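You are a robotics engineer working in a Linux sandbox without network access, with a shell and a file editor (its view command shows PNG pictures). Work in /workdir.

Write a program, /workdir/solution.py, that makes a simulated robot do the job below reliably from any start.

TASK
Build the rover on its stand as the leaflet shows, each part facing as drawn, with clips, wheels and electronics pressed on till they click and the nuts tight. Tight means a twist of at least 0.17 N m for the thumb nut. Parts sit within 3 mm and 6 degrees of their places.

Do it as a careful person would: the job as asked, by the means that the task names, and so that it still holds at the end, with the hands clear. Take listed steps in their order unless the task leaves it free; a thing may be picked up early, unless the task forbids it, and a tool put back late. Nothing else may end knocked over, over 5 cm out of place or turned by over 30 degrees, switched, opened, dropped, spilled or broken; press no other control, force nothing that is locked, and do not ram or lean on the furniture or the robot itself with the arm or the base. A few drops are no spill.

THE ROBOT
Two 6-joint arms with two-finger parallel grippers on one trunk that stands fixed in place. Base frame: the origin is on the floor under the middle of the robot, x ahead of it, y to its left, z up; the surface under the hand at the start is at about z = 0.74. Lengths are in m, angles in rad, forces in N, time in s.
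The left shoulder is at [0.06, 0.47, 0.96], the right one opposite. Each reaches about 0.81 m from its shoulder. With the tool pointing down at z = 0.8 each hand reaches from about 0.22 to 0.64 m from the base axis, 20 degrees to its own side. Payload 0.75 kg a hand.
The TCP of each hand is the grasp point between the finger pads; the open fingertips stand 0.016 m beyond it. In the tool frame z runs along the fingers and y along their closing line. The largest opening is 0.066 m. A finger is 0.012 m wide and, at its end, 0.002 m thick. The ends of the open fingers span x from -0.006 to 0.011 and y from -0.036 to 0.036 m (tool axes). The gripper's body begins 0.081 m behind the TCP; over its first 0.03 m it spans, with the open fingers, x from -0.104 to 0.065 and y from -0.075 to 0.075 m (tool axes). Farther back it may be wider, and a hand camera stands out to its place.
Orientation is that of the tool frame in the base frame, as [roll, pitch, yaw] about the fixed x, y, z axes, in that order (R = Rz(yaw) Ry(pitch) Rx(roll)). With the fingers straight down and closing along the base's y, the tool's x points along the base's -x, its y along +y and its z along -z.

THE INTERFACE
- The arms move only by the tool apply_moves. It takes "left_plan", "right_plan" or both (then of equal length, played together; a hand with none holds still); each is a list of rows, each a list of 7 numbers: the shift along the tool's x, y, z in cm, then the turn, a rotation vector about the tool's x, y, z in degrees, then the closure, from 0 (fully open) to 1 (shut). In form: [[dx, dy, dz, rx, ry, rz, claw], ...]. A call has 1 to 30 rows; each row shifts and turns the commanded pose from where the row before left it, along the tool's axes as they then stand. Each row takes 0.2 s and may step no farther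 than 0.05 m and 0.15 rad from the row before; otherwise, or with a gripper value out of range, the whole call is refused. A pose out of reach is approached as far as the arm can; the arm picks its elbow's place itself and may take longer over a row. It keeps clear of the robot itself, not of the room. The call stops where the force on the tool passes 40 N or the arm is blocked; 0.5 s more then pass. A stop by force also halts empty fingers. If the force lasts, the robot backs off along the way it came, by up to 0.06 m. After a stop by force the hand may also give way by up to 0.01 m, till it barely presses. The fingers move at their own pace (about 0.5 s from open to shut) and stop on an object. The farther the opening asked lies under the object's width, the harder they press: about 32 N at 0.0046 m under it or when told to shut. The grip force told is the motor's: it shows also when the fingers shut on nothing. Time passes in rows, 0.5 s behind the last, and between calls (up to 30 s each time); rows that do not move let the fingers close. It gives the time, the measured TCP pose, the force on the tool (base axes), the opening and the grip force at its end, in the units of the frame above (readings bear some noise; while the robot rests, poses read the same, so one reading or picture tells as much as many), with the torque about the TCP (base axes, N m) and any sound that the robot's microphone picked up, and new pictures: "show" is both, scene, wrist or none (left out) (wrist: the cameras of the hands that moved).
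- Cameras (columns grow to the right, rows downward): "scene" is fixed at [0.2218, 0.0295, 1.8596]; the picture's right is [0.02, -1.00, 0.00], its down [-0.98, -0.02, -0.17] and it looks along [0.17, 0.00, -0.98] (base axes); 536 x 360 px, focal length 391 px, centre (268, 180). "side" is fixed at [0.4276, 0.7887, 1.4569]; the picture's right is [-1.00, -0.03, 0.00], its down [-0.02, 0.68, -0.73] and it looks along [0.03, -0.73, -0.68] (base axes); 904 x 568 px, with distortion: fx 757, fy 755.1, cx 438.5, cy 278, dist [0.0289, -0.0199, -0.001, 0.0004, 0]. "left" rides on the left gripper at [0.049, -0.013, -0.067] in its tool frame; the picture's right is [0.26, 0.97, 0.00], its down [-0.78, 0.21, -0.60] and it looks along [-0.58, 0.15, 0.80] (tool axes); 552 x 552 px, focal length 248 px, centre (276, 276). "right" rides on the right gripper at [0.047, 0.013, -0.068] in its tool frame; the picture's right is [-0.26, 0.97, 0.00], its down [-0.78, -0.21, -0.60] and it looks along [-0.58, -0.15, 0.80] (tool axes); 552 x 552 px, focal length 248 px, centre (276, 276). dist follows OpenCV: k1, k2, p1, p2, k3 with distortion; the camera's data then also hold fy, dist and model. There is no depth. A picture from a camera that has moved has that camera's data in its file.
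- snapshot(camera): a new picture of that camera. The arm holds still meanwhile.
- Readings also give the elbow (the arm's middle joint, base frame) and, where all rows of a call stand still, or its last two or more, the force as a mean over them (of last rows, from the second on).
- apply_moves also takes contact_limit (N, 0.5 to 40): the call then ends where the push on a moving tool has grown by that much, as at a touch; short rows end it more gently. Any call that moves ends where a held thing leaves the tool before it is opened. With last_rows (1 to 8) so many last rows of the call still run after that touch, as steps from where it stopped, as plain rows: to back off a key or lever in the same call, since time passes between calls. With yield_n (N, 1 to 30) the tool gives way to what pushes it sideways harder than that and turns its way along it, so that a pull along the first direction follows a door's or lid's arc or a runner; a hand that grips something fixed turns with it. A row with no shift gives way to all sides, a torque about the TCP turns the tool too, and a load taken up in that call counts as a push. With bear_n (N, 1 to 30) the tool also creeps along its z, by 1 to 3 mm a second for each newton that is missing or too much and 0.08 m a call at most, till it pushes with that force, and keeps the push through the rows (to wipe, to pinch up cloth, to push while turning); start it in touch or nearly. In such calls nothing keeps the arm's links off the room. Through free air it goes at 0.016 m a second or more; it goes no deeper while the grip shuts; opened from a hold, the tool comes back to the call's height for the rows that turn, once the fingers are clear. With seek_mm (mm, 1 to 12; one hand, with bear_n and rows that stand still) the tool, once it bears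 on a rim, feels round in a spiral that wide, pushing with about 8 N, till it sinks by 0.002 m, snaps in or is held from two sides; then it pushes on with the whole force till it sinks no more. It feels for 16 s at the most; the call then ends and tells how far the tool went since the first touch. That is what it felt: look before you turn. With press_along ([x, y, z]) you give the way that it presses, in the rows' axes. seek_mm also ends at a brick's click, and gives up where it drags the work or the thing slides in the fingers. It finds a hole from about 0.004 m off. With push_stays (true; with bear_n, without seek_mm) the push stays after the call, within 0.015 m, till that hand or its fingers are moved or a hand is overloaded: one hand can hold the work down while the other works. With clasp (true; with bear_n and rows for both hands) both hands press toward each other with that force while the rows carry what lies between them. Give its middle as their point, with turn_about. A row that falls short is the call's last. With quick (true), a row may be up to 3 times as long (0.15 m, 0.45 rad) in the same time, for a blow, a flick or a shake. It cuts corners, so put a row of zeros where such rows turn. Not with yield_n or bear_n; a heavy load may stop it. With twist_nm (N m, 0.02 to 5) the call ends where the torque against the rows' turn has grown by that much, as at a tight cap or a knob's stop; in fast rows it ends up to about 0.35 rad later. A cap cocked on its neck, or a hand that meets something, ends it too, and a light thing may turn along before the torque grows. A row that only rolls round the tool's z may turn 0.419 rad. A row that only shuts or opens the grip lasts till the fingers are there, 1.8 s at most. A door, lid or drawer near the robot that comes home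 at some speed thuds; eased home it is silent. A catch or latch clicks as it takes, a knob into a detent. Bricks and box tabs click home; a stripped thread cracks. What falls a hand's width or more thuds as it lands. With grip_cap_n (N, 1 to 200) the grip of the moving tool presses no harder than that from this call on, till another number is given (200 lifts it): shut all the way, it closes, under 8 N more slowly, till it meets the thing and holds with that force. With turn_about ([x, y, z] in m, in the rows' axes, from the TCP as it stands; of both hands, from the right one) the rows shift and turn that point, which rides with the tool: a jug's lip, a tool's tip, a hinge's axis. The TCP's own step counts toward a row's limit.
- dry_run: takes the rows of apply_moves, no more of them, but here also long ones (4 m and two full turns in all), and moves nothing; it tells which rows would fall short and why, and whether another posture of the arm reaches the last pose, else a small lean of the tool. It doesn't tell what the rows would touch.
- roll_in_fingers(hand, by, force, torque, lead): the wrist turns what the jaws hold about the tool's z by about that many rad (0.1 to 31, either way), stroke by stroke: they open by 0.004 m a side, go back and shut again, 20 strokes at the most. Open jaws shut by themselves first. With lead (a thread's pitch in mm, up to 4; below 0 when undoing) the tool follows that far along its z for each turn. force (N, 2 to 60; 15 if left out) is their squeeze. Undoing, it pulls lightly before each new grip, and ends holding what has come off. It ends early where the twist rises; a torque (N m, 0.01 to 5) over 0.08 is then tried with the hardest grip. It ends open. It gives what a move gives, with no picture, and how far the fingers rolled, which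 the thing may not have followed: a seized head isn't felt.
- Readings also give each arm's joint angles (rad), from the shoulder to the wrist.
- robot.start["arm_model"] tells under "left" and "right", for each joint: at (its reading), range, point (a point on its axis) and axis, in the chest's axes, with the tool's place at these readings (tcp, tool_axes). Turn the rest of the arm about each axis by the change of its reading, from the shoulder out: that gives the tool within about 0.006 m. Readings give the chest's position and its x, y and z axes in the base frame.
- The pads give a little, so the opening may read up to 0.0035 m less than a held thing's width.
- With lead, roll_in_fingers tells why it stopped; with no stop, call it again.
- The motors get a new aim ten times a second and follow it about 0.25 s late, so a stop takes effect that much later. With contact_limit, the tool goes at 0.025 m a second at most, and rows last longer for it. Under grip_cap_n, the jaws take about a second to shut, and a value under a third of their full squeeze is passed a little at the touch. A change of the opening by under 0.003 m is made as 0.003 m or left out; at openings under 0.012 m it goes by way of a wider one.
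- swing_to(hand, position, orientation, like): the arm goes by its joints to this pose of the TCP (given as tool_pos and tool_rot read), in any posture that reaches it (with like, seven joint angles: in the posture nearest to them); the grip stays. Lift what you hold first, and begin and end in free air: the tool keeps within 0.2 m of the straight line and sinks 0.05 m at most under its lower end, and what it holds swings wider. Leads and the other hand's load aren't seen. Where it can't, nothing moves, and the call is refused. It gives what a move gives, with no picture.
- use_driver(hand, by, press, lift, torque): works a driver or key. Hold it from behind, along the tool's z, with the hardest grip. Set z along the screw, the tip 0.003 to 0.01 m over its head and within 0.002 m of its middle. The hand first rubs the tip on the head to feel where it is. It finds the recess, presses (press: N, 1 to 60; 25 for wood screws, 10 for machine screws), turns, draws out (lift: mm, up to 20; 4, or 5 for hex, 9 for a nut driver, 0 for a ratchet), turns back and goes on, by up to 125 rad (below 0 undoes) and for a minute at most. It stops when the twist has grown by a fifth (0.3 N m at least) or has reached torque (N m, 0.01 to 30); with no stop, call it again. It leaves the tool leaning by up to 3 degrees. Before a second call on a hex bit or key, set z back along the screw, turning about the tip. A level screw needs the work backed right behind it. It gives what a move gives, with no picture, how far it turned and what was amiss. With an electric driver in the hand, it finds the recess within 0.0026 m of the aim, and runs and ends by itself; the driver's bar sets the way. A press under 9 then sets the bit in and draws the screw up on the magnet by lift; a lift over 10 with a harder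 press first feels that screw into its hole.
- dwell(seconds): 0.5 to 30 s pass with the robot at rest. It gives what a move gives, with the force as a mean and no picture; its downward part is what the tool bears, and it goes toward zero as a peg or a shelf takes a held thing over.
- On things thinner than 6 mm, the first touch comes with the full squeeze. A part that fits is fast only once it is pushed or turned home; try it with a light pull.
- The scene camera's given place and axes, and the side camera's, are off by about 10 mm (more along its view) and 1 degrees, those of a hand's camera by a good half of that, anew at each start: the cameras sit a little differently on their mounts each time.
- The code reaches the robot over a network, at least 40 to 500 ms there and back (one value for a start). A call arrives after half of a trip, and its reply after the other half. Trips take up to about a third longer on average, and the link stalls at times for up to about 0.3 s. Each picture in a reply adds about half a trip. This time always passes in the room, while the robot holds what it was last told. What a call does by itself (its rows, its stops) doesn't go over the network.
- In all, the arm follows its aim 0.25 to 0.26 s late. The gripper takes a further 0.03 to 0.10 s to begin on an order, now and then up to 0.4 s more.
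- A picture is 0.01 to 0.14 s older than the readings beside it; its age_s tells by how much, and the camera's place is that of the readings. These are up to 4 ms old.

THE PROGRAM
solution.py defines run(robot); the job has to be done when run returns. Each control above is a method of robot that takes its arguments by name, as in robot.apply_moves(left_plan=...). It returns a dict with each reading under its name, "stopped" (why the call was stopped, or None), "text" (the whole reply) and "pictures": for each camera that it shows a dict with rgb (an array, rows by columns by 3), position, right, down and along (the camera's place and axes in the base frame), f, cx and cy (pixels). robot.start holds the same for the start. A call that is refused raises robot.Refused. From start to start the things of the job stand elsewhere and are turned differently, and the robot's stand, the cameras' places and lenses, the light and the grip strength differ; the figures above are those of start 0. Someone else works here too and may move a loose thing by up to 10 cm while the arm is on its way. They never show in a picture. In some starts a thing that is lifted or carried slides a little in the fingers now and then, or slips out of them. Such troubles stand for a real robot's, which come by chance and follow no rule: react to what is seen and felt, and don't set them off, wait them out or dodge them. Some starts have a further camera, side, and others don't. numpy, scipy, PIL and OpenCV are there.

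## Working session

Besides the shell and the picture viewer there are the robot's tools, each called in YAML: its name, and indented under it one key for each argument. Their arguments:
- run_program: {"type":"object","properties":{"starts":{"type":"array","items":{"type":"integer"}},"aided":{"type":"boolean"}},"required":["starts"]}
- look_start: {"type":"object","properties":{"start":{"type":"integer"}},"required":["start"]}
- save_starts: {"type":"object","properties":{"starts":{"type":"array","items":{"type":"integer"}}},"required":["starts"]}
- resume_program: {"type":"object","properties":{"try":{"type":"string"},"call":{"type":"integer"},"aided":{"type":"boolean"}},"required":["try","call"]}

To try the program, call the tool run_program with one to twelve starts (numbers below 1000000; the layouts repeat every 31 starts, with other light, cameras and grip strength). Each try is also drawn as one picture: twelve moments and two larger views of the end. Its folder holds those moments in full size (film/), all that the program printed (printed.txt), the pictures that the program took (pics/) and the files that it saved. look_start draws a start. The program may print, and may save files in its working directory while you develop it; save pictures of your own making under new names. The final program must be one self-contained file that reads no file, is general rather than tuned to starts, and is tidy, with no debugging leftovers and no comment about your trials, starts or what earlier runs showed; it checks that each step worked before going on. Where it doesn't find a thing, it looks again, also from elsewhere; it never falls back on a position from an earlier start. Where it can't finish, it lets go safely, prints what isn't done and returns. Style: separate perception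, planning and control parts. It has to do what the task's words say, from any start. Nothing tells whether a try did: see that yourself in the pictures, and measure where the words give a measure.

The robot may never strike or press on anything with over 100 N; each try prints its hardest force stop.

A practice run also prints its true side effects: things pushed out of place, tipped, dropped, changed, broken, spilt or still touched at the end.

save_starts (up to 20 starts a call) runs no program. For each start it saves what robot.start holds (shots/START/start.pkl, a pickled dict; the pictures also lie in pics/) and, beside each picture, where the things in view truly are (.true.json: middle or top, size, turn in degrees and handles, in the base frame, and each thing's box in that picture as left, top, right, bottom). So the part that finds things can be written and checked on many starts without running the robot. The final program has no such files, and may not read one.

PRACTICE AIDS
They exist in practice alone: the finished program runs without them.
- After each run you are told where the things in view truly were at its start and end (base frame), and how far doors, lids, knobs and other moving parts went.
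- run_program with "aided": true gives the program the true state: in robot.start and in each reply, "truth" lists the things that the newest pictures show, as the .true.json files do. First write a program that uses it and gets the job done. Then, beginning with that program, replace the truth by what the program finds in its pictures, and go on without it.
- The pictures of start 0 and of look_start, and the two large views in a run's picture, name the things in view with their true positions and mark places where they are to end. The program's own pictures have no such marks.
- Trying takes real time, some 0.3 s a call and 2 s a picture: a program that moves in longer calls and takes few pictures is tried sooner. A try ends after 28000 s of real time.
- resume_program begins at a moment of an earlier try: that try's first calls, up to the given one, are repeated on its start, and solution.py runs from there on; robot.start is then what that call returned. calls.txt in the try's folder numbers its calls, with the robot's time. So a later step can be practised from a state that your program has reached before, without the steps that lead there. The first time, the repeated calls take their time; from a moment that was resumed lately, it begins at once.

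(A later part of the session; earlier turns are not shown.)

```bash
cd /workdir && cat src/d_map.py
```

```text
# ======================================================================================
# Perception: the map of the table, and the arms' calibration against it
# ======================================================================================

def soften(information, covariance):
    """Information that is left when a further error is added."""
    return np.linalg.solve(np.eye(6) + information @ covariance, information)


class Calibration:
    """What parts one arm's readings from the truth: joint offsets, bending under weight and the camera's mount."""

    SPREAD = np.r_[np.array([1.2, 1.2, 1.2, 2, 2, 3.5]) * DEG, 1e-6, 0.0015, 0.003, 0.01, 0.015, 1e-6,
                   [7] * 3, [0.7 * DEG] * 3]
    LOCAL_SPREAD = np.array([1.2, 1.2, 1.5, 3, 3, 4]) / 1000

    def __init__(self, chain, mount):
        self.chain, self.first_mount = chain, mount
        self.values, self.prior = np.zeros(18), np.diag(self.SPREAD ** -2)
        self.local, self.local_doubt, self.locality = np.zeros(6), np.diag(self.LOCAL_SPREAD ** 2), np.zeros(6)

    def nearness(self, q):
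        """How much the local offsets, which come from the last pictures, still say about a posture."""
        return np.exp(-(((q - self.locality) / [0.5, 0.5, 0.5, 1.2, 1.0, 2.0]) ** 2).sum(-1, keepdims=True))

    def error(self, q, local=True):
        return self.values[:6] + self.values[6:12] * self.chain.links(q)[2] + local * self.nearness(q) * self.local

    def true(self, reading):
        return reading + self.error(reading)

    def reading(self, q):
        return q - self.error(q - self.values[:6])

    def mount(self):
        return twist(self.values[12:], FINGERTIP) @ self.first_mount

    def camera(self, reading):
        return self.chain.tool(self.true(reading)) @ self.mount()

    def slopes(self, readings, points):
        """How points that ride with the camera move and turn with each value."""
        origins, axes, torque, T = self.chain.links(readings + self.error(readings, local=False))
        joints = carried_along(points[:, None], origins, axes)
        tool_axes, tip = T[:, :3, :3].transpose(0, 2, 1), T[:, :3, :3] @ FINGERTIP + T[:, :3, 3]
        shifts = np.concatenate([tool_axes, 0 * tool_axes], -1)
        slopes = [joints, joints * torque[..., None], shifts, carried_along(points[:, None], tip[:, None], tool_axes)]
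        return T @ self.mount(), np.concatenate(slopes, 1).transpose(0, 2, 1)

    def localise(self, reading, terms):
        """Updates the local offsets by the slopes, weights and misses of one picture's sightings."""
        kept = 0.93 * self.nearness(reading)
        information = np.linalg.inv(kept ** 2 * self.local_doubt + (1 - kept ** 2) * np.diag(self.LOCAL_SPREAD ** 2))
        pull = information @ (kept * self.local)
        for slope, weights, miss in terms:
            information, pull = information + slope.T @ weights @ slope, pull + slope.T @ weights @ miss
        self.local_doubt, self.locality = np.linalg.inv(information), reading
        self.local = self.local_doubt @ pull

    def find_fingers(self, pictures):
        """Takes the camera's mount from where the open fingers show, against the background of several pictures."""
        view = copy.copy(pictures[0])
        view.levels, view.hidden = np.mean([p.levels for p in pictures], 0).astype(np.uint16), 0 * view.hidden
        fingers, fits = Thing(finger_shape(OPENING), np.eye(4)), []
        for depth in (-12, -6, 0, 6, 12):
            view.T = self.first_mount
            for _, T in match_poses(view, fingers.shape, [pose(view.T[:3, 2] * depth)], 20, level=False):
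                view.T = inv(T) @ self.first_mount
                fit = Fit([(view, fingers)], [Tie(view, 7, 0.6 * DEG)]).run(8)
                fits.append((fit.quality(fingers)[0], view.T, fit.information))
        quality, self.first_mount, information = max(fits, key=lambda entry: entry[0])
        note("fingers", round(quality, 2), self.first_mount[:3, 3])  #D
        L = lever(self.first_mount[:3, 3] - FINGERTIP)
        self.prior[12:, 12:] = soften(L.T @ information @ L, np.diag(np.repeat([0.3, 0.4 * DEG], 3) ** 2))


class WristPicture(Picture):
    """A picture from a hand's camera, with the fingers left out."""

    def __init__(self, data, calibration, reading, opening, holding):
        super().__init__(data)
        self.calibration, self.reading, self.opening, self.holding = calibration, reading, opening, holding
        self.screen()

    def place(self):
        self.T = self.calibration.camera(self.reading)

    def screen(self):
        self.place()
        tool = inv(self.calibration.mount())
        self.hidden = self.cover([Thing(finger_root_shape(self.opening), self.T @ tool)], 10)
        if self.holding:
            self.riders = [Thing(finger_shape(self.opening, 0.7), tool)]
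        else:
            self.hidden |= self.cover([Thing(finger_shape(self.opening, 0.7), self.T @ tool)], 2)


class Part(Thing):
    """A thing of a known kind. seat: where it sits on the rover; levels: poses that tell its height and lean there."""

    def __init__(self, kind, T, seat=None, levels=None):
        super().__init__(kind.shape, T)
        self.kind, self.body, self.seat, self.levels, self.absences = kind, kind.body, seat, levels, 0

    def middle(self):
        return apply(self.T, self.shape.centre)

    def loose(self):
        return self.kind in KIT and self.seat is None

    def solid(self):
        return Thing(self.body, self.T, self)


class Load(Part):
    """A part in a hand. Its poses are in the tool's frame; the anchor is where it was when last it moved there."""

    def __init__(self, kind, T, grip, width):
        """grip: the tool's pose in the part's frame with the pinched faces flat between the fingers."""
        super().__init__(kind, T)
        self.anchor, self.pinch, self.across, self.width = self.T, apply(grip, PAD), grip[:3, 1], width

    def settle(self, picture, others):
        """Takes its pose from a picture in which the fingers have just shut on it where it lay."""
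        tool = picture.T @ inv(picture.calibration.mount())
        centred = pose((0, -apply(self.T, self.pinch)[1], 0)) @ self.T
        results = []
        for T in (centred, spin(self.squaring(), PAD) @ centred):
            thing = Thing(self.shape, tool @ T)
            ties = [Tie(thing, (1.5, 1.5, 0.4), np.array([1, 1, 4]) * DEG, at=pose(apply(tool, PAD)))]
            results.append((Fit([(picture, thing)], ties, others).run(8, 500).quality(thing)[0], inv(tool) @ thing.T))
        quality, T = max(results, key=lambda entry: entry[0])
        note("settle", round(quality, 2), gap(self.T, T) * [1, 1, 1, 57, 57, 57], "pinch at", apply(T, self.pinch))  #D
        self.T = self.anchor = T

    def squaring(self):
        """The turn by which the fingers bring the pinched faces flat against themselves."""
        return rotvec(turn_onto(self.T[:3, :3] @ self.across, EY))

    def follow(self, picture, others):
        """Takes its pose from a picture, allowing for a slip. Returns how well the picture bears it out."""
        tool = picture.T @ inv(picture.calibration.mount())

        def fit(T, shift, turn, reach):
            thing = Thing(self.shape, tool @ T)
            ties = [Tie(thing, shift, np.array(turn) * DEG, at=tool @ pose(PAD))]
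            return Fit([(picture, thing)], ties, others).run(reach, 500).quality(thing)[0], inv(tool) @ thing.T

        firm = fit(self.anchor, 0.3, 0.4, 3)
        slipped = fit(self.anchor, (3, 0.5, 3), (1.5, 8, 1.5), 10)
        if max(firm[0], slipped[0]) < 0.4:
            tries = [pose(shift) @ spin(angle * DEG * EY, PAD) @ self.anchor
                     for angle in (-24, -12, 0, 12, 24) for shift in (0 * EZ, 5 * EZ)]
            slipped = max([slipped] + [fit(T, (4, 0.5, 4), (2, 8, 2), 12) for T in tries], key=lambda entry: entry[0])
        quality, self.T = firm
        if slipped[0] > max(firm[0] + 0.04, 0.3):
            quality, self.T = slipped
            note("SLIP", gap(self.anchor, self.T) * [1, 1, 1, 57, 57, 57], round(firm[0], 2), round(quality, 2))  #D
            self.anchor = self.T
        note("load", self.kind.name, round(quality, 2), gap(self.anchor, self.T) * [1, 1, 1, 57, 57, 57], "free", gap(self.anchor, slipped[1]) * [1, 1, 1, 57, 57, 57], round(slipped[0], 2))  #D
        picture.riders.append(Thing(self.body, inv(picture.calibration.mount()) @ self.T))
        return quality


class Sighting:
    """Where one picture shows a part, relative to the camera."""

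    def __init__(self, outline, part):
        picture = outline.picture
        self.calibration, self.reading, self.part = picture.calibration, picture.reading, part
        self.seen, information = outline.evidence()
        ray = inv(self.seen)[:3, 3] - part.shape.centre
        extent = np.ptp(picture.project(outline.points()), axis=0).mean() + 1
        floor = np.diag(np.repeat([0.2 + 0.001 * norm(ray), 0.2 * DEG + 0.3 / extent], 3) ** 2)
        floor[:3, :3] += np.outer(ray, ray) * (0.5 / extent) ** 2
        if part.kind.axle is not None:
            floor[3:, 3:] += 1e4 * np.outer(part.kind.axle, part.kind.axle)
        self.information = soften(information, floor)

    def repeated_by(self, picture):
        return picture.calibration is self.calibration and np.abs(picture.reading - self.reading).max() < 0.15


class World:
    """What stands where, as far as the pictures have told."""

    def __init__(self, calibrations):
        self.calibrations, self.sightings = calibrations, []
        self.parts, self.clutter, self.table = [], [Thing(trunk_shape(), np.eye(4))], np.zeros((0, 3))

    def of(self, kind):
        return [part for part in self.parts if part.kind is kind]

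    def add(self, part):
        """Enters a part that was found. The table reaches at least that far, and a cradle under it will stay."""
        self.parts.append(part)
        self.table = np.vstack([self.table, part.middle()])
        if part.kind.cradle and abs(part.T[2, 3] - part.kind.perches[0][2, 3]) < 2.5:
            heading = rot(np.arctan2(part.T[1, 0], part.T[0, 0]) * EZ)
            self.clutter.append(Thing(part.kind.cradle, pose((*part.T[:2, 3], TABLE_Z), heading)))

    def remove(self, part):
        self.parts.remove(part)

    def moved(self, part, T):
        """Gives a part a new pose; its earlier sightings stay with the old one."""
        ghost = copy.copy(part)
        for sighting in self.sightings:
            sighting.part = ghost if sighting.part is part else sighting.part
        part.T, part.absences = T, 0

    def obstacles(self, without=None, clutter=True):
        return [part.solid() for part in self.parts if part is not without] + self.clutter * clutter

    def register(self, picture, reach=4, parts=None, slack=1.0):
        """Sets a picture's camera by the known parts in it, and notes where it shows them. Returns their qualities."""
        parts = [part for part in (self.parts if parts is None else parts)
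                 if picture.share_seen(part) > 0.15 and norm(part.middle() - picture.T[:3, 3]) < 12 * part.shape.radius + 200]
        stand_ins = [Thing(part.shape, part.T) for part in parts]
        ties = [Tie(picture, 2 * slack, 0.4 * DEG * slack)] + [Tie(thing, slack, slack * DEG) for thing in stand_ins]
        others = [part for part in self.parts if part not in parts]
        fit = Fit([(picture, thing) for thing in stand_ins], ties, others).run(reach, 400)
        qualities = {}
        for part, outline in zip(parts, fit.outlines):
            if outline.weight.sum() > 6:
                qualities[part] = outline.quality()
                if qualities[part] > 0.4:
                    self.sightings = [s for s in self.sightings if not (s.part is part and s.repeated_by(picture))]
                    self.sightings.append(Sighting(outline, part))
                    part.absences = 0
                elif qualities[part] < 0.2 and outline.weight.sum() > 15:
                    part.absences += 1
        return qualities

    def observe(self, picture, focus, thorough):
        """Corrects the arm's pose by a picture, going mainly by one part; if thorough, also the whole map."""
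        qualities = self.register(picture)
        if thorough:
            self.adjust(1)
        sightings = [sighting for sighting in self.sightings if sighting.reading is picture.reading]
        doubt = np.diag(np.repeat([0.5, 0.5 * DEG], 3) ** 2)
        picture.calibration.localise(picture.reading, [
            (-slope[:, :6], weights if part is focus else soften(weights, doubt), miss)
            for part, slope, weights, miss in self.terms(sightings, 6.0)])
        picture.place()
        note("observe", " ".join(f"{'*' * (s.part is focus)}{s.part.kind.name[:5]}:{qualities[s.part]:.2f}({s.miss[0]:.1f},{s.miss[1]:.1f},{s.miss[2]:.1f})" for s in sightings), "low", [(p.kind.name[:5], round(q, 2)) for p, q in qualities.items() if q <= 0.4], "local", picture.calibration.local * 1000)  #D
        return qualities

    def adjust(self, rounds=3):
        """Finds the calibrations and the parts' poses that agree best with all sightings."""
        parts = list(dict.fromkeys(sighting.part for sighting in self.sightings))
        first = 18 * len(self.calibrations)
        slots = {part: first + 6 * k + np.arange(6) for k, part in enumerate(parts)}
        for turn in range(rounds):
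            leniency = 4.0 * 3 ** (rounds - 1 - turn)
            information, pull = np.zeros((first + 6 * len(parts),) * 2), np.zeros(first + 6 * len(parts))
            for number, calibration in enumerate(self.calibrations):
                own = 18 * number + np.arange(18)
                information[np.ix_(own, own)] += calibration.prior
                pull[own] -= calibration.prior @ calibration.values
                sightings = [sighting for sighting in self.sightings if sighting.calibration is calibration]
                for part, slope, weights, miss in self.terms(sightings, leniency):
                    index = np.r_[own, slots[part]]
                    information[np.ix_(index, index)] += slope.T @ weights @ slope
                    pull[index] -= slope.T @ weights @ miss
            for part, index in slots.items():
                weights, miss = self.lying(part, leniency)
                information[index, index] += weights + np.repeat([30.0, 0.3], 3) ** -2
                pull[index] += weights * miss
            change = np.linalg.solve(information, pull)
            for number, calibration in enumerate(self.calibrations):
                calibration.values = calibration.values + change[18 * number:18 * number + 18]
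            for part, index in slots.items():
                part.T = twist(change[index], part.T[:3, 3]) @ part.T

    @staticmethod
    def terms(sightings, leniency):
        """For each of some sightings by one arm: its part, and the slope, weights and size of its miss."""
        if not sightings:
            return
        cameras, slopes = sightings[0].calibration.slopes(np.array([s.reading for s in sightings]),
                                                          np.array([s.part.T[:3, 3] for s in sightings]))
        for sighting, camera, slope in zip(sightings, cameras, slopes):
            seen = camera @ sighting.seen
            T = sighting.part.T if sighting.part.kind.axle is None else sighting.part.kind.nearest(sighting.part.T, seen)
            axes = np.kron(np.eye(2), seen[:3, :3])
            miss, weights = gap(seen, T), axes @ sighting.information @ axes.T
            sighting.miss, sighting.chi = miss, miss @ weights @ miss  #D
            yield sighting.part, np.c_[-slope, np.eye(6)], weights / (1 + miss @ weights @ miss / leniency ** 2), miss

    @staticmethod
    def lying(part, leniency):
        """Weights and misses of a part's height and lean, if it seems to lie flat."""
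        miss = gap(part.T, part.kind.settled(part.T, part.levels))
        weights = np.array([0, 0, 0.3 ** -2, (0.2 * DEG) ** -2, (0.2 * DEG) ** -2, 0])
        if part.kind not in (STAND, LEAFLET):
            weights = weights / (1 + weights @ miss ** 2 / (1.5 * leniency) ** 2) ** 2
        return weights, miss
```

```bash
cd /workdir && cat src/e_finder.py src/f_planning.py
```

```text
# ======================================================================================
# Perception: finding things
# ======================================================================================

def placed(T, x, y, yaw):
    return pose((x, y, 0), rot(yaw * EZ)) @ T


def find_fixture(picture, kind, xs, ys, yaws, others=()):
    """The quality and pose of the best place for a large, upright thing around the points of a grid."""
    found, lying = [], (kind.rests + kind.perches)[0]
    for x, y in itertools.product(xs, ys):
        poses = [placed(lying, x, y, yaw * DEG) for yaw in yaws]
        found += match_poses(picture, kind.shape, poses, 0.6 * (xs[1] - xs[0]), others)[:1]
    results = [(0.0, None)]
    for _, T in sorted(found, key=lambda entry: -entry[0])[:5]:
        part = Part(kind, T)
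        fit = Fit([(picture, part)], [Tie(part, (15, 15, 3), (DEG, DEG, 0.1))], others).run(6, 300)
        quality, length = fit.quality(part)
        results.append((quality * length / (length + 30), part.T))
    return max(results, key=lambda entry: entry[0])


def find_leaflet(picture):
    return find_fixture(picture, LEAFLET, (580, 700, 820), range(-240, 241, 120), range(-28, 29, 4))


def find_stand(picture, others):
    return find_fixture(picture, STAND, (380, 480, 580), range(-200, 201, 100), range(-120, -59, 6), others)


def blobs(picture, mask, height, least, most):
    """Places over the table of the patches of a mask whose area, in square mm, lies in a range."""
    _, _, stats, middles = cv2.connectedComponentsWithStats(mask.astype(np.uint8))
    spots = picture.on_level(middles[1:], TABLE_Z + height)
    rays = spots - picture.T[:3, 3]
    depth = rays @ picture.T[:3, 2]
    area = stats[1:, 4] * (depth / picture.f) ** 2 * depth / np.linalg.norm(rays, axis=1)
    return spots[(area > least) & (area < most) & (np.abs(spots[:, 0] - 520) < 340) & (np.abs(spots[:, 1]) < 720)]


def follow_up(picture, part, reach, others):
    """Finds a known part in a picture whose camera is only roughly known, and moves the camera to suit."""
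    poses = [spin(yaw * DEG * EZ, part.middle()) @ part.T for yaw in range(-9, 10, 3)]
    poses = [pose(unit(part.middle() - picture.T[:3, 3]) * depth) @ T for T in poses for depth in (-14, 0, 14)]
    first, results = picture.T, [(0.0, picture.T)]
    for _, T in match_poses(picture, part.shape, poses, reach, level=False)[:3]:
        picture.T = part.T @ inv(T) @ first
        fit = Fit([(picture, part)], [Tie(picture, 15, 4 * DEG)], others).run(10, 400)
        results.append((fit.quality(part)[0], picture.T))
    quality, picture.T = max(results, key=lambda entry: entry[0])
    return quality


def spoked_side(wheel, pictures):
    """Above 0 if the pictures show the wheel's dark cut-outs on its +x side and none on the other one."""
    a, votes = np.arange(48) * np.pi / 24, 0.0
    for picture, side in itertools.product(pictures, SIDES):
        ring = apply(wheel.T, along("x", 15.8 * np.cos(a), 15.8 * np.sin(a), 12.8 * side))
        to_eye, uv = picture.T[:3, 3] - ring.mean(0), picture.project(ring)
        facing = side * wheel.T[:3, 0] @ unit(to_eye)
        if facing > 0.2 and picture.shows(uv).all():
            colours = picture.sample(uv[None])[0]
            yellow = colours[:, :2].mean(1) - colours[:, 2]
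            ripple = abs(yellow @ np.exp(6j * a)) / (np.abs(yellow).sum() + 0.1)
            votes += side * facing / norm(to_eye) * (ripple - 0.12)
    note("spoked side", round(votes * 1000, 2))  #D
    return votes


class Finder:
    """Finds loose parts in a set of wrist pictures: patches of colour suggest places, models confirm them."""

    def __init__(self, world, pictures):
        self.world, self.pictures = world, pictures
        self.masks = {picture: self.classify(picture) for picture in pictures}

    @staticmethod
    def classify(picture):
        """A bit for each material that a pixel may show. Metal: all that stands out; hole: small, enclosed dark spots."""
        colours = picture.levels / picture.SCALE
        likely = likeness(colours) > 0.35
        level = np.clip(colours.min(-1) * 128, 0, 255).astype(np.uint8)
        around = cv2.medianBlur(level, 25).astype(np.float32)
        odd = (np.abs(level - around) > 0.11 * around + 2).astype(np.uint8)
        likely[..., MATERIAL["metal"]] = cv2.morphologyEx(odd, cv2.MORPH_CLOSE, np.ones((5, 5), np.uint8))
        grey, rims = colours.mean(-1), []
        for a in np.arange(12) * np.pi / 6:
            spoke = cv2.line(np.zeros((13, 13), np.uint8), (6, 6), (round(6 + 6 * np.cos(a)), round(6 + 6 * np.sin(a))), 1)
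            rims.append(cv2.dilate(grey, spoke))
        rim = np.min(rims, axis=0)
        likely[..., MATERIAL["hole"]] = (grey < 0.8 * rim) & (rim > 0.7)
        return (likely @ (1 << np.arange(len(MATERIALS)))).astype(np.uint16)

    def unexplained(self, picture, material):
        parts = [part for part in self.world.parts if material == "wood" or part.kind not in HOLDERS + [STAND]]
        free = (picture.hidden | picture.cover(parts, 2)) == 0
        return free & (self.masks[picture] >> MATERIAL[material] & 1 > 0)

    def seeds(self, kind):
        """Places where several pictures show a patch that could be of this kind, the likeliest first."""
        seeds = []
        for material, least, most, height in kind.clues:
            spots = np.vstack([blobs(picture, self.unexplained(picture, material), height, least, most)
                               for picture in self.pictures])
            radius, worth = (7, 2) if material == "hole" else (8 + 0.4 * kind.shape.radius, 1)
            while len(spots):
                near = np.linalg.norm(spots[:, None] - spots, axis=-1) < radius
                group = near[near.sum(1).argmax()]
                seeds.append((1 + worth * (int(group.sum()) - 1), np.median(spots[group], axis=0)))
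                spots = spots[~group]
        return sorted(seeds, key=lambda seed: -seed[0])

    def best_views(self, part, count):
        """The pictures that show a part largest and least hidden."""
        worth = []
        for picture in self.pictures:
            seen, eye = picture.share_seen(part), picture.T[:3, 3]
            if seen > 0.3:
                points = apply(part.T, part.shape.points[::len(part.shape.points) // 12])
                hits = cast([other for other in self.world.parts if other is not part], eye, unit(points - eye))[0]
                seen *= (hits > np.linalg.norm(points - eye, axis=1)).mean()
                worth.append((seen ** 2 / norm(part.middle() - eye), picture))
        worth.sort(key=lambda entry: -entry[0])
        return [picture for value, picture in worth[:count] if value > 0.25 * worth[0][0]]

    def examine(self, kind, spot):
        """The quality and the part that best explain a place."""
        views = self.best_views(Part(kind, placed(kind.stances()[0], *spot[:2], 0)), 5)
        poses = [placed(T, *spot[:2], 0) for T in kind.stances()]
        guesses = []
        for picture in views[:2]:
            ranked = match_poses(picture, kind.shape, poses, 8 + 0.22 * kind.shape.radius, self.world.parts)
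            for _, T in distinct(kind, ranked, 4):
                part = Part(kind, T)
                fit = Fit([(view, part) for view in views[:3]], [self.tie(part)], self.world.parts)
                fit.run(12 if kind is DECK else 5, 130)
                guesses.append((self.rating(fit, part), part.T))
        results = [(0.0, None)]
        for _, T in distinct(kind, sorted(guesses, key=lambda entry: -entry[0]), 3):
            part = Part(kind, T)
            fit = Fit([(view, part) for view in views], [self.tie(part)], self.world.parts).run(3, 400)
            results.append((self.rating(fit, part), part))
        note("examine", kind.name, spot, len(views), np.array([r[0] for r in results[1:]]))  #D
        quality, part = max(results, key=lambda entry: entry[0])
        if part and kind is WHEEL and spoked_side(part, self.best_views(part, 8)) < 0:
            part.T = part.T @ spin(np.pi * EZ)
        return quality, part

    @staticmethod
    def tie(part):
        if part.kind is DECK:
            return Tie(part, (5, 5, 6), (5 * DEG, 5 * DEG, 0.1))
        return Tie(part, (4, 4, 2 if part.kind is SPACER else 0.7), (0.7 * DEG, 0.7 * DEG, 0.15))

    @staticmethod
    def rating(fit, part):
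        quality, length = fit.quality(part)
        return quality * length / (length + 40)

    def find(self, kind, count):
        """Adds up to so many parts of a kind to the map."""
        found, seeds = [], self.seeds(kind)
        for support, spot in seeds[:count + (2 if kind in HOLDERS else int(300 / (kind.shape.radius ** 0.5 * 5)))]:
            sure = [entry for entry in found if entry[0] > 0.5]
            if len(sure) >= count and (kind not in (BATTERY, BOARD) or support < 0.5 * sure[0][1]):
                break
            if any(norm((part.middle() - spot)[:2]) < 0.8 * kind.shape.radius for _, _, part in found):
                continue
            quality, part = self.examine(kind, spot)
            if quality > 0.4:
                found.append((quality, support, part))
        added = []
        for quality, _, part in sorted(found, key=lambda entry: -entry[0]):
            if len(added) < count and Room(self.world.obstacles(clutter=False)).around(part.solid()) > -3:
                note("found", kind.name, round(quality, 2), part.middle())  #D
                added.append(part)
                self.world.add(part)
        return added

    def tighten(self, parts=None, reach=4):
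        """Lets all pictures correct the map and the calibrations."""
        self.world.sightings = [s for s in self.world.sightings if not any(s.reading is p.reading for p in self.pictures)]
        for picture in self.pictures:
            picture.place()
            self.world.register(picture, reach, parts, reach / 3)
        self.world.adjust()
        for picture in self.pictures:
            picture.place()


def distinct(kind, ranked, count):
    """The first few ranked poses that differ from each other."""
    chosen = []
    for score, T in ranked:
        misses = [gap(kind.nearest(T, other), other) for _, other in chosen]
        if all(norm(miss[:3]) > 4 or norm(miss[3:]) > 25 * DEG for miss in misses):
            chosen.append((score, T))
        if len(chosen) == count:
            break
    return chosen


# ======================================================================================
# Planning: room around the hand, routes and viewpoints
# ======================================================================================

FAR = 30.0


def clearance(a, b):
    """The least distance between two things (below 0 if they overlap), or FAR if it is more."""
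    to_a = inv(a.T) @ b.T
    spheres = a.shape.distances(apply(to_a, b.shape.centres)) - b.shape.radii
    near_a, near_b = (spheres < FAR).any(1), (spheres < FAR).any(0)
    if not near_a.any():
        return FAR
    least = FAR
    for shape, chosen, points in ((a.shape, near_a, apply(to_a, b.shape.probes)),
                                  (b.shape, near_b, apply(inv(to_a), a.shape.probes))):
        centres, radii = shape.centres[chosen], shape.radii[chosen, None]
        low, high = np.maximum((centres - radii).min(0), shape.low), np.minimum((centres + radii).max(0), shape.high)
        points = points[((points > low - least) & (points < high + least)).all(1)]
        if len(points):
            least = min(least, float(shape.distances(points, chosen).min()))
    return least


class Room:
    """Tells how much room moving things have among obstacles."""

    def __init__(self, obstacles):
        self.obstacles = obstacles
        corners = [apply(thing.T, thing.shape.corners) for thing in obstacles]
        self.low, self.high = np.array([c.min(0) for c in corners]), np.array([c.max(0) for c in corners])

    def around(self, thing, enough=-np.inf):
        """The least distance to an obstacle; the search ends early once it is under enough."""
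        corners = apply(thing.T, thing.shape.corners)
        apart = np.maximum(self.low - corners.max(0), corners.min(0) - self.high).max(1)
        least = FAR
        for number in np.argsort(apart):
            if apart[number] >= least or least < enough:
                break
            least = min(least, clearance(thing, self.obstacles[number]))
        return least

    def within(self, thing, distance):
        """The obstacles that are nearer than a distance, and how near."""
        corners = apply(thing.T, thing.shape.corners)
        apart = np.maximum(self.low - corners.max(0), corners.min(0) - self.high).max(1)
        pairs = [(self.obstacles[k], clearance(thing, self.obstacles[k])) for k in np.flatnonzero(apart < distance)]
        return [(obstacle, room) for obstacle, room in pairs if room < distance]


def height_over_table(thing):
    return float((thing.shape.corners @ thing.T[2, :3]).min() + thing.T[2, 3] - TABLE_Z)


def straight(chain, T, shift, step=8.0):
    """Postures that move the tool from a pose along a line, as nearly as the joints allow."""
    shares = np.linspace(0, 1, max(2, int(np.ceil(norm(shift) / step)) + 1))
    poses = np.repeat(T[None], len(shares), 0)
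    poses[:, :3, 3] += shares[:, None] * shift
    q = chain.solve(poses)
    q[:, [3, 5]] = np.unwrap(q[:, [3, 5]], axis=0)
    return np.clip(q, chain.LOW + 1e-6, chain.HIGH - 1e-6)


def sweep(start, end, step=20.0):
    """Postures on the way from one to another, about a step apart at the hand."""
    length = np.abs(end - start) @ [600, 600, 500, 150, 250, 110]
    return start + (end - start) * np.linspace(0, 1, int(length / step) + 2)[:, None]


class Router:
    """Finds free ways for a hand and what it holds. Bodies are things placed in the tool's frame."""

    RISES = (0, 45, 90, 150, 230)

    def __init__(self, chain, bodies, room):
        self.chain, self.bodies, self.room = chain, bodies, room

    def margin(self, postures, enough):
        least = FAR
        for T in self.chain.tool(np.array(postures)):
            for body in self.bodies:
                moved = Thing(body.shape, T @ body.T)
                least = min(least, height_over_table(moved), self.room.around(moved, enough))
            if least < enough:
                break
        return least

    def exits(self, q):
        """Ways up from a posture that come no nearer to anything than is safe."""
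        T, needed, ways = self.chain.tool(q), min(self.margin([q], -5) - 1.5, 5), []
        for rise in self.RISES:
            way = np.vstack([q, straight(self.chain, T, rise * EZ, 15)[1:]]) if rise else q[None]
            if rise and (np.abs(np.diff(way, axis=0)).max() > 0.6 or self.margin(way[len(ways[-1]):], needed) < needed):
                break
            ways.append(way)
        return ways

    def route(self, start, end):
        """Legs from one posture to another, or None."""
        pairs = sorted(itertools.product(self.exits(start), self.exits(end)), key=lambda pair: len(pair[0]) + len(pair[1]))
        for wanted, folded in itertools.product((22, 9), (False, True)):
            for up, down in pairs:
                stops = [up[-1], down[-1]]
                if folded:
                    stops[1:1] = [np.r_[q[0], -0.55, 1.9, q[3:]] for q in stops]
                if self.margin(stops, wanted) < wanted:
                    continue
                if all(self.margin(sweep(a, b), wanted) >= wanted for a, b in zip(stops, stops[1:])):
                    return [leg for leg in [up, *zip(stops, stops[1:]), down[::-1]] if len(leg) > 1]
        return None


def search_pattern(way):
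    """Offsets across a direction at which to feel for a seat, in widening rings."""
    R = turn_onto(EZ, way)
    rings = [(0, 1), (1.2, 6), (2.3, 10)]
    return [R @ [radius * np.cos(a), radius * np.sin(a), 0] for radius, count in rings
            for a in np.arange(count) * 2 * np.pi / count]


def viewpoints(chain, mount, target, distance, direction, near, roll=None):
    """Postures, the best first, in which the camera has a point in the clear part of its picture."""
    aim = mount[:3, :3] @ unit([0, -0.38, 1])
    leans = [rot(lean * DEG * np.array([np.cos(a), np.sin(a), 0])) for lean in (0, 10, 20, 30, 42, 55)
             for a in np.arange(12 if lean else 1) * np.pi / 6]
    rolls = turns(2, np.arange(18) * np.pi / 9) @ turn_onto(aim, EZ)
    R = (turn_onto(EZ, direction) @ np.array(leans)[:, None] @ rolls).reshape(-1, 3, 3)
    poses = np.repeat(np.eye(4)[None], len(R), 0)
    poses[:, :3, :3], poses[:, :3, 3] = R, target - R @ (aim * distance + mount[:3, 3])
    q = chain.solve(poses)
    cost = chain.strain(q) + 2.5 * np.arccos(np.clip(R @ aim @ unit(direction), -1, 1))
    cost += 0.1 * np.abs(q - near).sum(1) if roll is None else 0.6 * np.abs(q[:, 5] - roll)
    return [q[k] for k in np.argsort(cost) if np.isfinite(cost[k])]
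```

```bash
cd /workdir && cat src/f_transfer.py src/g_control.py
```

```text
# ======================================================================================
# Planning: grasps, and chains of transfers that bring a part to its seat
# ======================================================================================

class Grasp:
    """One way to pinch a kind of part; T is the tool's pose in the part's frame."""

    def __init__(self, T, width, cost):
        self.T, self.width, self.cost = T, width, cost
        self.opening = min(OPENING, round(width + 11))


@functools.lru_cache(maxsize=None)
def grasps_of(kind):
    grasps, itself = [], Thing(kind.body, np.eye(4))
    for (middle, axis, width, cost), sign, step in itertools.product(kind.pinches, SIDES, range(72)):
        y, z = sign * axis, rot(step * 5 * DEG * axis) @ np.roll(axis, 1)
        R = np.c_[np.cross(y, z), y, z]
        grasp = Grasp(pose(middle - R @ PAD, R), width, cost)
        if kind is WHEEL and z[2] > -0.6 or kind.axle is EZ and sign < 0:
            continue
        if clearance(Thing(gripper_shape("left", grasp.opening), grasp.T), itself) > 0.6:
            grasps.append(grasp)
    return grasps


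class Stop:
    """A pose in which a part is taken up or put down: on the table, or in a seat on a host at a known pose."""

    def __init__(self, T, seat=None, twists=(0,)):
        self.T, self.seat, self.twists = T if seat is None else T @ seat.T, seat, twists
        self.way = -EZ if seat is None else T[:3, :3] @ seat.way
        self.out = -self.way * (25 if seat is None else seat.depth + 5)

    def poses(self, kind):
        """The part's poses that will do here, and their costs. Closing fingers may twist a loose part a little."""
        T = pose(-self.way * 3) @ self.T if self.seat and self.seat.fix == "squeeze" else self.T
        poses = [spin(angle * EZ, apply(T, kind.shape.centre)) @ T @ kind.symmetries for angle in self.twists]
        return np.vstack(poses), np.repeat(np.abs(self.twists) * 15, len(kind.symmetries))


def parking_spots(kind, obstacles, table, shoulders):
    """Roomy places on the table: some that both arms reach, and some that suit each one."""
    cell, corner = 5.0, np.array([150.0, -750.0])
    free = np.zeros((300, 150), np.uint8)

    def paint(points, value):
        cv2.fillConvexPoly(free, cv2.convexHull(np.rint((points[:, :2] - corner) / cell).astype(np.int32)), value)

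    paint(table, 1)
    inside = cv2.distanceTransform(free, cv2.DIST_L2, 5) * cell
    free[:] = 1
    for thing in obstacles:
        paint(apply(thing.T, thing.shape.corners), 0)
    room = np.minimum(cv2.distanceTransform(free, cv2.DIST_L2, 5) * cell, np.where(inside > 0, inside + 25, 0))
    spots = np.moveaxis(np.mgrid[:300, :150][::-1], 0, -1) * cell + corner
    reach = np.linalg.norm(spots[..., None, :] - np.array(shoulders)[:, :2], axis=-1)
    least = np.sort(kind.shape.high - kind.shape.low)[1] / 2 + 8
    worth = np.where(room > least, np.minimum(room - kind.shape.radius, 35), -np.inf)
    chosen = []
    for awkward, count in ((reach.max(-1) - 540, 4), (np.abs(reach[..., 0] - 430) - 60, 3), (np.abs(reach[..., 1] - 430) - 60, 3)):
        score = worth - 0.4 * np.maximum(awkward, 0) - 0.02 * np.abs(spots[..., 1])
        for _ in range(count):
            best = np.unravel_index(score.argmax(), score.shape)
            if np.isfinite(score[best]):
                chosen.append(spots[best])
                score = np.where(np.linalg.norm(spots - spots[best], axis=-1) < 45, -np.inf, score)
    return chosen


def parking_stops(kind, spots):
    return [Stop(placed(T, *spot, 0)) for spot in spots for rest in kind.rests for T in kind.headings(rest, 18)]


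class Visit:
    """A hand at a stop: with which grasp, in which tool pose, and which loose parts are in its way."""

    def __init__(self, stop, arm, grasp, T, blockers):
        self.stop, self.arm, self.grasp, self.T, self.blockers = stop, arm, grasp, T, blockers

    def space(self, kind):
        """What the hand and the part take up there."""
        return [Thing(gripper_shape(self.arm.hand, self.grasp.opening), self.T), Thing(kind.body, self.stop.T)]


class Transfers:
    """Searches for the cheapest chain of transfers, testing for collisions only what seems worth it.

    Stops come in the order: start, parking stops, goals. A hold is an arm with a grasp.
    """

    TRANSFER, BLOCKER, UNTESTED = 3.0, 7.0, 0.3

    def __init__(self, kind, holds, start, parking, goals, room, keep_out):
        self.kind, self.holds, self.room, self.keep_out = kind, holds, room, keep_out
        self.stops, self.goals = [start] + parking + goals, len(goals)
        self.grips = np.array([grasp.T for _, grasp in holds])
        self.cost = [self.estimate(stop) + self.UNTESTED for stop in self.stops]
        self.edges, self.tested, self.fits = np.array([cost.min(0) for cost in self.cost]), {}, {}
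        self.prices = np.array([grasp.cost for _, grasp in holds]) + self.TRANSFER

    def estimate(self, stop):
        """The cost of each symmetry and hold at a stop, as far as reach and the table decide it."""
        poses, extra = stop.poses(self.kind)
        tools = poses[:, None] @ self.grips
        cost = np.full(tools.shape[:2], np.inf, np.float32)
        for arm in {arm for arm, _ in self.holds}:
            chosen = (tools[..., 2, 2] < -0.4) & (np.abs(tools[..., 2, 1]) < 0.3) & [a is arm for a, _ in self.holds]
            T = tools[chosen]
            raised = T.copy()
            raised[:, :3, 3] += stop.out + 8 * EZ
            q, above = arm.chain.solve(T), arm.chain.solve(raised)
            bulk = np.vstack([solid.corners for solid in gripper_shape(arm.hand, 30).solids[4:]])
            height = (T[:, 2, :3] @ bulk.T).min(1, initial=np.inf) + T[:, 2, 3] - TABLE_Z
            sight = unit(PAD - arm.calibration.mount()[:3, 3])
            own = (arm.chain.strain(q) + arm.chain.strain(above) / 2 + 1.5 * (1 + T[:, 2, 2]) + 10 * T[:, 2, 1] ** 2
                   + (0.2 if stop.seat is None else 0.6) * (1 - (T[:, 2, :3] @ sight) ** 2))
            cost[chosen] = np.where((height > 6) & (np.abs(q - above).max(1) < 0.8), own, np.inf)
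        return cost + extra[:, None]

    def toll(self, things, least, room):
        """The cost of tight room around things, and the loose parts that touch them."""
        cost, blockers = 0.0, set()
        for thing in things:
            for obstacle, distance in room.within(thing, 8):
                if distance >= least:
                    cost = max(cost, 1.5 * ((8 - distance) / 8) ** 2)
                elif obstacle.part is not None and obstacle.part.loose():
                    blockers.add(obstacle.part)
                else:
                    return np.inf, set()
        return cost + self.BLOCKER * len(blockers), blockers

    def test(self, number, symmetry, hold):
        stop, (arm, grasp) = self.stops[number], self.holds[hold]
        if number not in self.fits:
            parked = [Thing(self.kind.body, stop.T)] if 0 < number < len(self.stops) - self.goals else []
            self.fits[number] = self.toll(parked, 5, self.room)
            self.cost[number] += self.fits[number][0] + self.toll(parked, 8, self.keep_out)[0]
            self.edges[number] = self.cost[number].min(0)
            return
        T, shape = stop.poses(self.kind)[0][symmetry] @ grasp.T, gripper_shape(arm.hand, grasp.opening)
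        height = height_over_table(Thing(shape, T))
        cost, blockers = np.inf, set()
        if height > 0.7:
            cost, blockers = self.toll([Thing(shape, pose(rise * EZ) @ T) for rise in (0, 18, 45)], 1.0, self.room)
        self.cost[number][symmetry, hold] += cost + 0.3 * max(0.0, 3 - height) - self.UNTESTED
        self.edges[number, hold] = self.cost[number][:, hold].min()
        self.tested[number, symmetry, hold] = Visit(stop, arm, grasp, T, blockers | self.fits[number][1])

    def cheapest(self, in_hand, fewest):
        """The cost and the stop and hold of each visit of the best chain by the costs known so far."""
        reached, rounds, best = np.r_[0, np.full(len(self.stops) - 1, np.inf)], [], (np.inf, [])
        for count in range(1, 5):
            taking = reached[:, None] + self.edges
            if in_hand and count == 1:
                taking[0] = np.r_[0, np.full(len(self.holds) - 1, np.inf)]
            origin = taking.argmin(0)
            putting = taking.min(0) + self.prices + self.edges
            rounds.append((origin, putting.argmin(1)))
            reached = putting.min(1)
            stop = len(self.stops) - self.goals + reached[-self.goals:].argmin()
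            if count >= fewest and reached[stop] < best[0]:
                best = (reached[stop], [])
                for origins, holds in rounds[::-1]:
                    hold = holds[stop]
                    best[1][:0] = [(origins[hold], hold), (stop, hold)]
                    stop = origins[hold]
            reached[0] = reached[-self.goals:] = np.inf
            if reached.min() + self.TRANSFER > best[0]:
                break
        return best

    def search(self, in_hand=False, fewest=1):
        """The cost and the visits of the best chain. in_hand: the first hold has the part already."""
        for _ in range(2500):
            cost, chain = self.cheapest(in_hand, fewest)
            keys = [(stop, self.cost[stop][:, hold].argmin(), hold) for stop, hold in chain[in_hand:]]
            open_keys = [key for key in keys if key not in self.tested]
            if not open_keys:
                return cost, [self.tested[key] for key in keys]
            for key in open_keys:
                self.test(*key)
        return np.inf, []


def plan_transfers(world, arms, part, goals, holder=None, aside=False, keep_out=()):
    """The visits that bring a part to one of the goals. holder: the arm that has it; aside: by way of the table."""
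    holds = [(arm, grasp) for arm in arms for grasp in grasps_of(part.kind)]
    if holder:
        holds.insert(0, (holder, Grasp(inv(part.T), part.width, 0)))
    obstacles, stand = world.obstacles(part), world.of(STAND)[0]
    keep_out = [Thing(rover_shadow(True), stand.T), *keep_out]
    start = Stop(np.eye(4) if holder else part.T, None, (0,) if part.kind.axle is not None else np.arange(-2, 3) * 7 * DEG)
    rooms = Room(obstacles), Room(keep_out)
    cost, visits = (np.inf, []) if aside else Transfers(part.kind, holds, start, [], goals, *rooms).search(bool(holder))
    if cost > 2 * Transfers.TRANSFER + 1:
        shoulders = [arm.chain.shoulder for arm in arms]
        spots = parking_spots(part.kind, obstacles + keep_out, world.table, shoulders)
        search = Transfers(part.kind, holds, start, parking_stops(part.kind, spots), goals, *rooms)
        cost, visits = search.search(bool(holder), 1 + aside)
        if cost > 3 * Transfers.TRANSFER + 10:
            fixed = [thing for thing in obstacles if thing.part is None or not thing.part.loose()]
            spots += parking_spots(part.kind, fixed + keep_out, world.table, shoulders)[:4]
            search = Transfers(part.kind, holds, start, parking_stops(part.kind, spots), goals, *rooms)
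            cost, visits = search.search(bool(holder), 1 + aside)
    note("plan", part.kind.name, round(float(cost), 1), *[f"| {v.arm.hand[0]} w{v.grasp.width:.0f} {v.stop.T[:3, 3].round()} tilt {angle_between(v.T[:3, 2], -EZ) / DEG:.0f} {[b.kind.name for b in v.blockers] or ''}" for v in visits])  #D
    return cost, visits


# ======================================================================================
# Control: one arm
# ======================================================================================

class Trouble(Exception):
    """A step did not go as planned."""


class Arm:
    """Moves one arm by its joints, allowing for their give and friction. Poses and postures are true ones."""

    STIFFNESS = np.array([45.0, 250, 230, 12, 115, 12])
    SAG = np.array([0, 2.85, 2.0, 0, 4.0, 0]) / 1000
    FRICTION = np.array([2.0, 3.5, 3.0, 1.0, 1.0, 2.0]) / 1000
    LOAD_FRICTION = np.array([0, 1.35, 0.2, 0, 0, 0]) / 1000
    DEADBAND = np.array([0.25, 0.5, 0.5, 1.0, 1.0, 2.0]) / 1000

    def __init__(self, robot, hand):
        self.robot, self.hand, side = robot, hand, 1 if hand == "left" else -1
        self.signs = np.array([-side, 1, 1, -side, 1, -side])
        self.chain = Chain((60, 470 * side, 960))
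        self.home = np.array([0.35 * side, -0.5, 2.2, 0, 1.4, 0])
        self.closure, self.trim, self.held = 0.0, np.zeros((3, 6)), None
        self.read(robot.start)
        mount = inv(self.chain.tool(self.reading)) @ Picture(robot.start["pictures"][hand]).T
        self.calibration = Calibration(self.chain, mount)
        self.command, self.lost = self.reading, True

    def read(self, reply):
        """Takes over a reply's readings; the tool's pose sharpens the joint angles."""
        q = np.array(reply[self.hand + "_joint angles"])[[0, 1, 3, 4, 5, 6]] * self.signs
        told = pose(np.array(reply[self.hand + "_tool_pos"]) * 1000,
                    Rotation.from_euler("xyz", reply[self.hand + "_tool_rot"]).as_matrix())
        origins, axes, _, T = self.chain.links(q)
        weights = np.repeat([1 / 0.08, 1 / 0.001], 3)
        slope = carried_along(T[:3, 3], origins, axes).T * weights[:, None]
        self.reading = q + np.linalg.solve(slope.T @ slope + np.eye(6) / 0.001 ** 2, slope.T @ (gap(T, told) * weights))
        self.opening = reply[self.hand + "_width"] * 1000
        self.force = np.array(reply.get(self.hand + "_mean force") or reply[self.hand + "_ft_force"])
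        self.reply = reply

    def posture(self):
        return self.calibration.true(self.reading)

    def tool(self):
        return self.chain.tool(self.posture())

    def lead(self, q, way):
        """How far the command has to lie beyond a posture that is reached in this direction."""
        torque = self.chain.links(q)[2]
        drag = way * (self.FRICTION + self.LOAD_FRICTION * np.abs(torque))
        return drag - self.SAG * torque + self.trim[np.asarray(way, int), np.arange(6)]

    def synchronise(self):
        """Makes the robot's own aim known again. Only in free air."""
        command = self.reading + self.lead(self.reading, np.zeros(6)) if self.lost is True else self.lost
        T = self.chain.tool(command)
        self.read(self.robot.swing_to(hand=self.hand, position=(T[:3, 3] / 1000).tolist(),
                                      orientation=Rotation.from_matrix(T[:3, :3]).as_euler("xyz").tolist(),
                                      like=np.insert(command * self.signs, 2, 0).tolist()))
        self.command, self.lost = command, False

    def rows(self, commands):
        """Rows of apply_moves that lead through commanded postures, each with the posture it ends in."""
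        rows, last = [], self.command
        for command in commands:
            for count in itertools.count(1):
                postures = last + (command - last) * np.linspace(0, 1, count + 1)[:, None]
                poses = self.chain.tool(postures)
                steps = np.array([gap(np.eye(4), inv(a) @ b) for a, b in zip(poses, poses[1:])])
                if np.linalg.norm(steps[:, :3], axis=1).max() < 48 and np.linalg.norm(steps[:, 3:], axis=1).max() < 0.145:
                    break
            rows += [([*step[:3] / 10, *step[3:] / DEG, self.closure], q) for step, q in zip(steps, postures[1:])]
            last = command
        return rows

    def send(self, rows, **options):
        """Plays rows. Returns False if the robot stopped or fell short."""
        while rows:
            count = 30 if len(rows) > 34 else len(rows) if len(rows) <= 30 else len(rows) - 5
            batch, rows = rows[:count], rows[count:]
            plan = {self.hand + "_plan": [[float(value) for value in row] for row, _ in batch]}
            reply = self.robot.apply_moves(**plan, **({} if rows else options))
            self.read(reply)
            self.command = batch[-1][1]
            if reply["stopped"] or "out of reach" in reply["text"] or "would meet" in reply["text"]:
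                note("STOPPED", self.hand, reply["stopped"], reply["text"][:300])  #D
                self.command, self.lost = self.reading, True
                return False
        return True

    def follow(self, path, still=0, push=None, learn=True, insist=False, **options):
        """Goes through postures, a row for each; at the end it may push with a force (N) at the fingertips.

        learn: nothing will be touched, so a miss tells of friction; insist: add to the command that the joints resist.
        """
        q, command, commands, way = self.reading, self.command, [], np.zeros(6)
        for goal in self.calibration.reading(np.array(path)):
            way = np.where(np.abs(goal - q) > self.DEADBAND, np.sign(goal - q), 0)
            q, onward = np.where(way, goal, q), command + goal - q
            low, high = q + self.lead(q, -np.ones(6)), q + self.lead(q, np.ones(6))
            if insist:
                low, high = np.minimum(low, np.where(way, onward, command)), np.maximum(high, np.where(way, onward, command))
            command = np.where(way < 0, low, np.where(way > 0, high, np.clip(command, np.minimum(low, high), high)))
            commands.append(command)
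        if push is not None:
            origins, axes, _, T = self.chain.links(q)
            torque = carried_along(apply(T, FINGERTIP), origins, axes)[:, :3] @ push / 1000
            commands += [command + share * torque / self.STIFFNESS for share in (0.35, 0.7, 1)]
        done = self.send(self.rows(commands + commands[-1:] * still), **options)
        note_move(self, q, way)  #D
        if done and learn and push is None:
            self.trim[way.astype(int), np.arange(6)] += 0.35 * np.clip(q - self.reading, -0.01, 0.01) * np.abs(way)
        return done

    def paced(self, leg, speed):
        """Postures along a leg, a row apart, that start and end gently. Speed: mm a row."""
        leg = np.array(leg)
        fine = np.vstack([leg[:1]] + [sweep(a, b, 40)[1:] for a, b in zip(leg, leg[1:])])
        poses = self.chain.tool(fine)
        steps = np.array([gap(a, b) for a, b in zip(poses, poses[1:])])
        lengths = np.maximum(np.linalg.norm(steps[:, :3], axis=1) / speed, np.linalg.norm(steps[:, 3:], axis=1) / 0.14)
        marks = np.r_[0, np.cumsum(np.maximum(lengths, np.abs(np.diff(fine, axis=0)).max(1) / 0.2) + 1e-9)]
        count = int(np.ceil(marks[-1] + 1.5))
        pace = np.minimum(1, 0.25 + 0.4 * np.minimum(np.arange(count), np.arange(count)[::-1]))
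        at = np.cumsum(pace) / pace.sum() * marks[-1]
        return [np.array([np.interp(mark, marks, column) for column in fine.T]) for mark in at]

    def travel(self, legs, **options):
        if self.lost is not False:
            self.synchronise()
        return self.follow([q for leg in legs for q in self.paced(leg, 40)], **options)

    def glide(self, T, step=6.0, still=2, **options):
        """Moves the tool straight to a nearby pose, by about a step a row."""
        start, miss = self.tool(), gap(self.tool(), T)
        count = int(max(norm(miss[:3]) / step, norm(miss[3:]) / 0.05)) + 1
        q = self.chain.solve(np.array([blend(start, T, share) for share in np.linspace(0, 1, count + 1)]))
        q[:, [3, 5]] = np.unwrap(np.vstack([self.posture(), q])[:, [3, 5]], axis=0)[1:]
        if not self.follow(np.clip(q[1:], self.chain.LOW - 0.01, self.chain.HIGH + 0.01), still, **options):
            raise Trouble("the arm was stopped")

    def align(self, T, tips, way, tolerance):
        """Brings points of the tool's frame in line with where pose T has them, by waist and wrist if they can."""
        across = (np.eye(3) - 0.75 * np.outer(way, way)) / tolerance / np.sqrt(len(tips))
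        for _ in range(5):
            q = self.posture()
            origins, axes, _, now = self.chain.links(q)
            points = apply(now, tips)
            miss = np.r_[((apply(T, tips) - points) @ across).ravel(), gap(now, T)[3:] / (1.2 * DEG)]
            note("align", (apply(T, tips) - points).mean(0), gap(now, T)[3:] / DEG, round(norm(miss), 2))  #D
            if norm(miss) < 1:
                break
            slope = np.vstack([across @ np.cross(axes, point - origins).T for point in points] + [axes.T / (1.2 * DEG)])
            for free in ([1, 0, 0, 1, 1, 1], [1] * 6):
                change = np.linalg.solve((slope * free).T @ (slope * free) + np.eye(6) / 0.03 ** 2, (slope * free).T @ miss)
                if norm(miss - slope @ change) < 0.75:
                    break
            if not self.follow([q + change], 2, learn=False, insist=True):
                raise Trouble("the arm was stopped")

    def relax(self):
        """Takes back any push."""
        self.follow([self.posture()], 1, learn=False)

    def set_opening(self, opening, **options):
        self.closure = float(np.clip(1 - opening / OPENING, 0, 1))
        self.send(self.rows([self.command] * 3), **options)
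        note("opening", opening, round(self.opening, 1), self.reply[self.hand + "_gripper_force"])  #D

    def heard(self, sound):
        return sound in self.reply["text"].lower()

    def picture(self):
        """The picture that came with the last move, or a new one."""
        data = (self.reply.get("pictures") or {}).get(self.hand) if self.reply is not self.robot.start else None
        if data is None:
            self.send(self.rows([self.command] * 2), show="wrist")
            data = self.reply["pictures"].get(self.hand) or self.robot.snapshot(camera=self.hand)["pictures"][self.hand]
        self.reply = {**self.reply, "pictures": None}
        return WristPicture(data, self.calibration, self.reading, self.opening, self.held is not None)

    def holds(self, kind):
        return self.held is not None and self.held.kind is kind

    def bodies(self):
        """The gripper and its load, in the tool's frame."""
        gripper = Thing(gripper_shape(self.hand, round(self.opening)), np.eye(4))
        return [gripper] + ([Thing(self.held.body, self.held.T)] if self.held else [])
```

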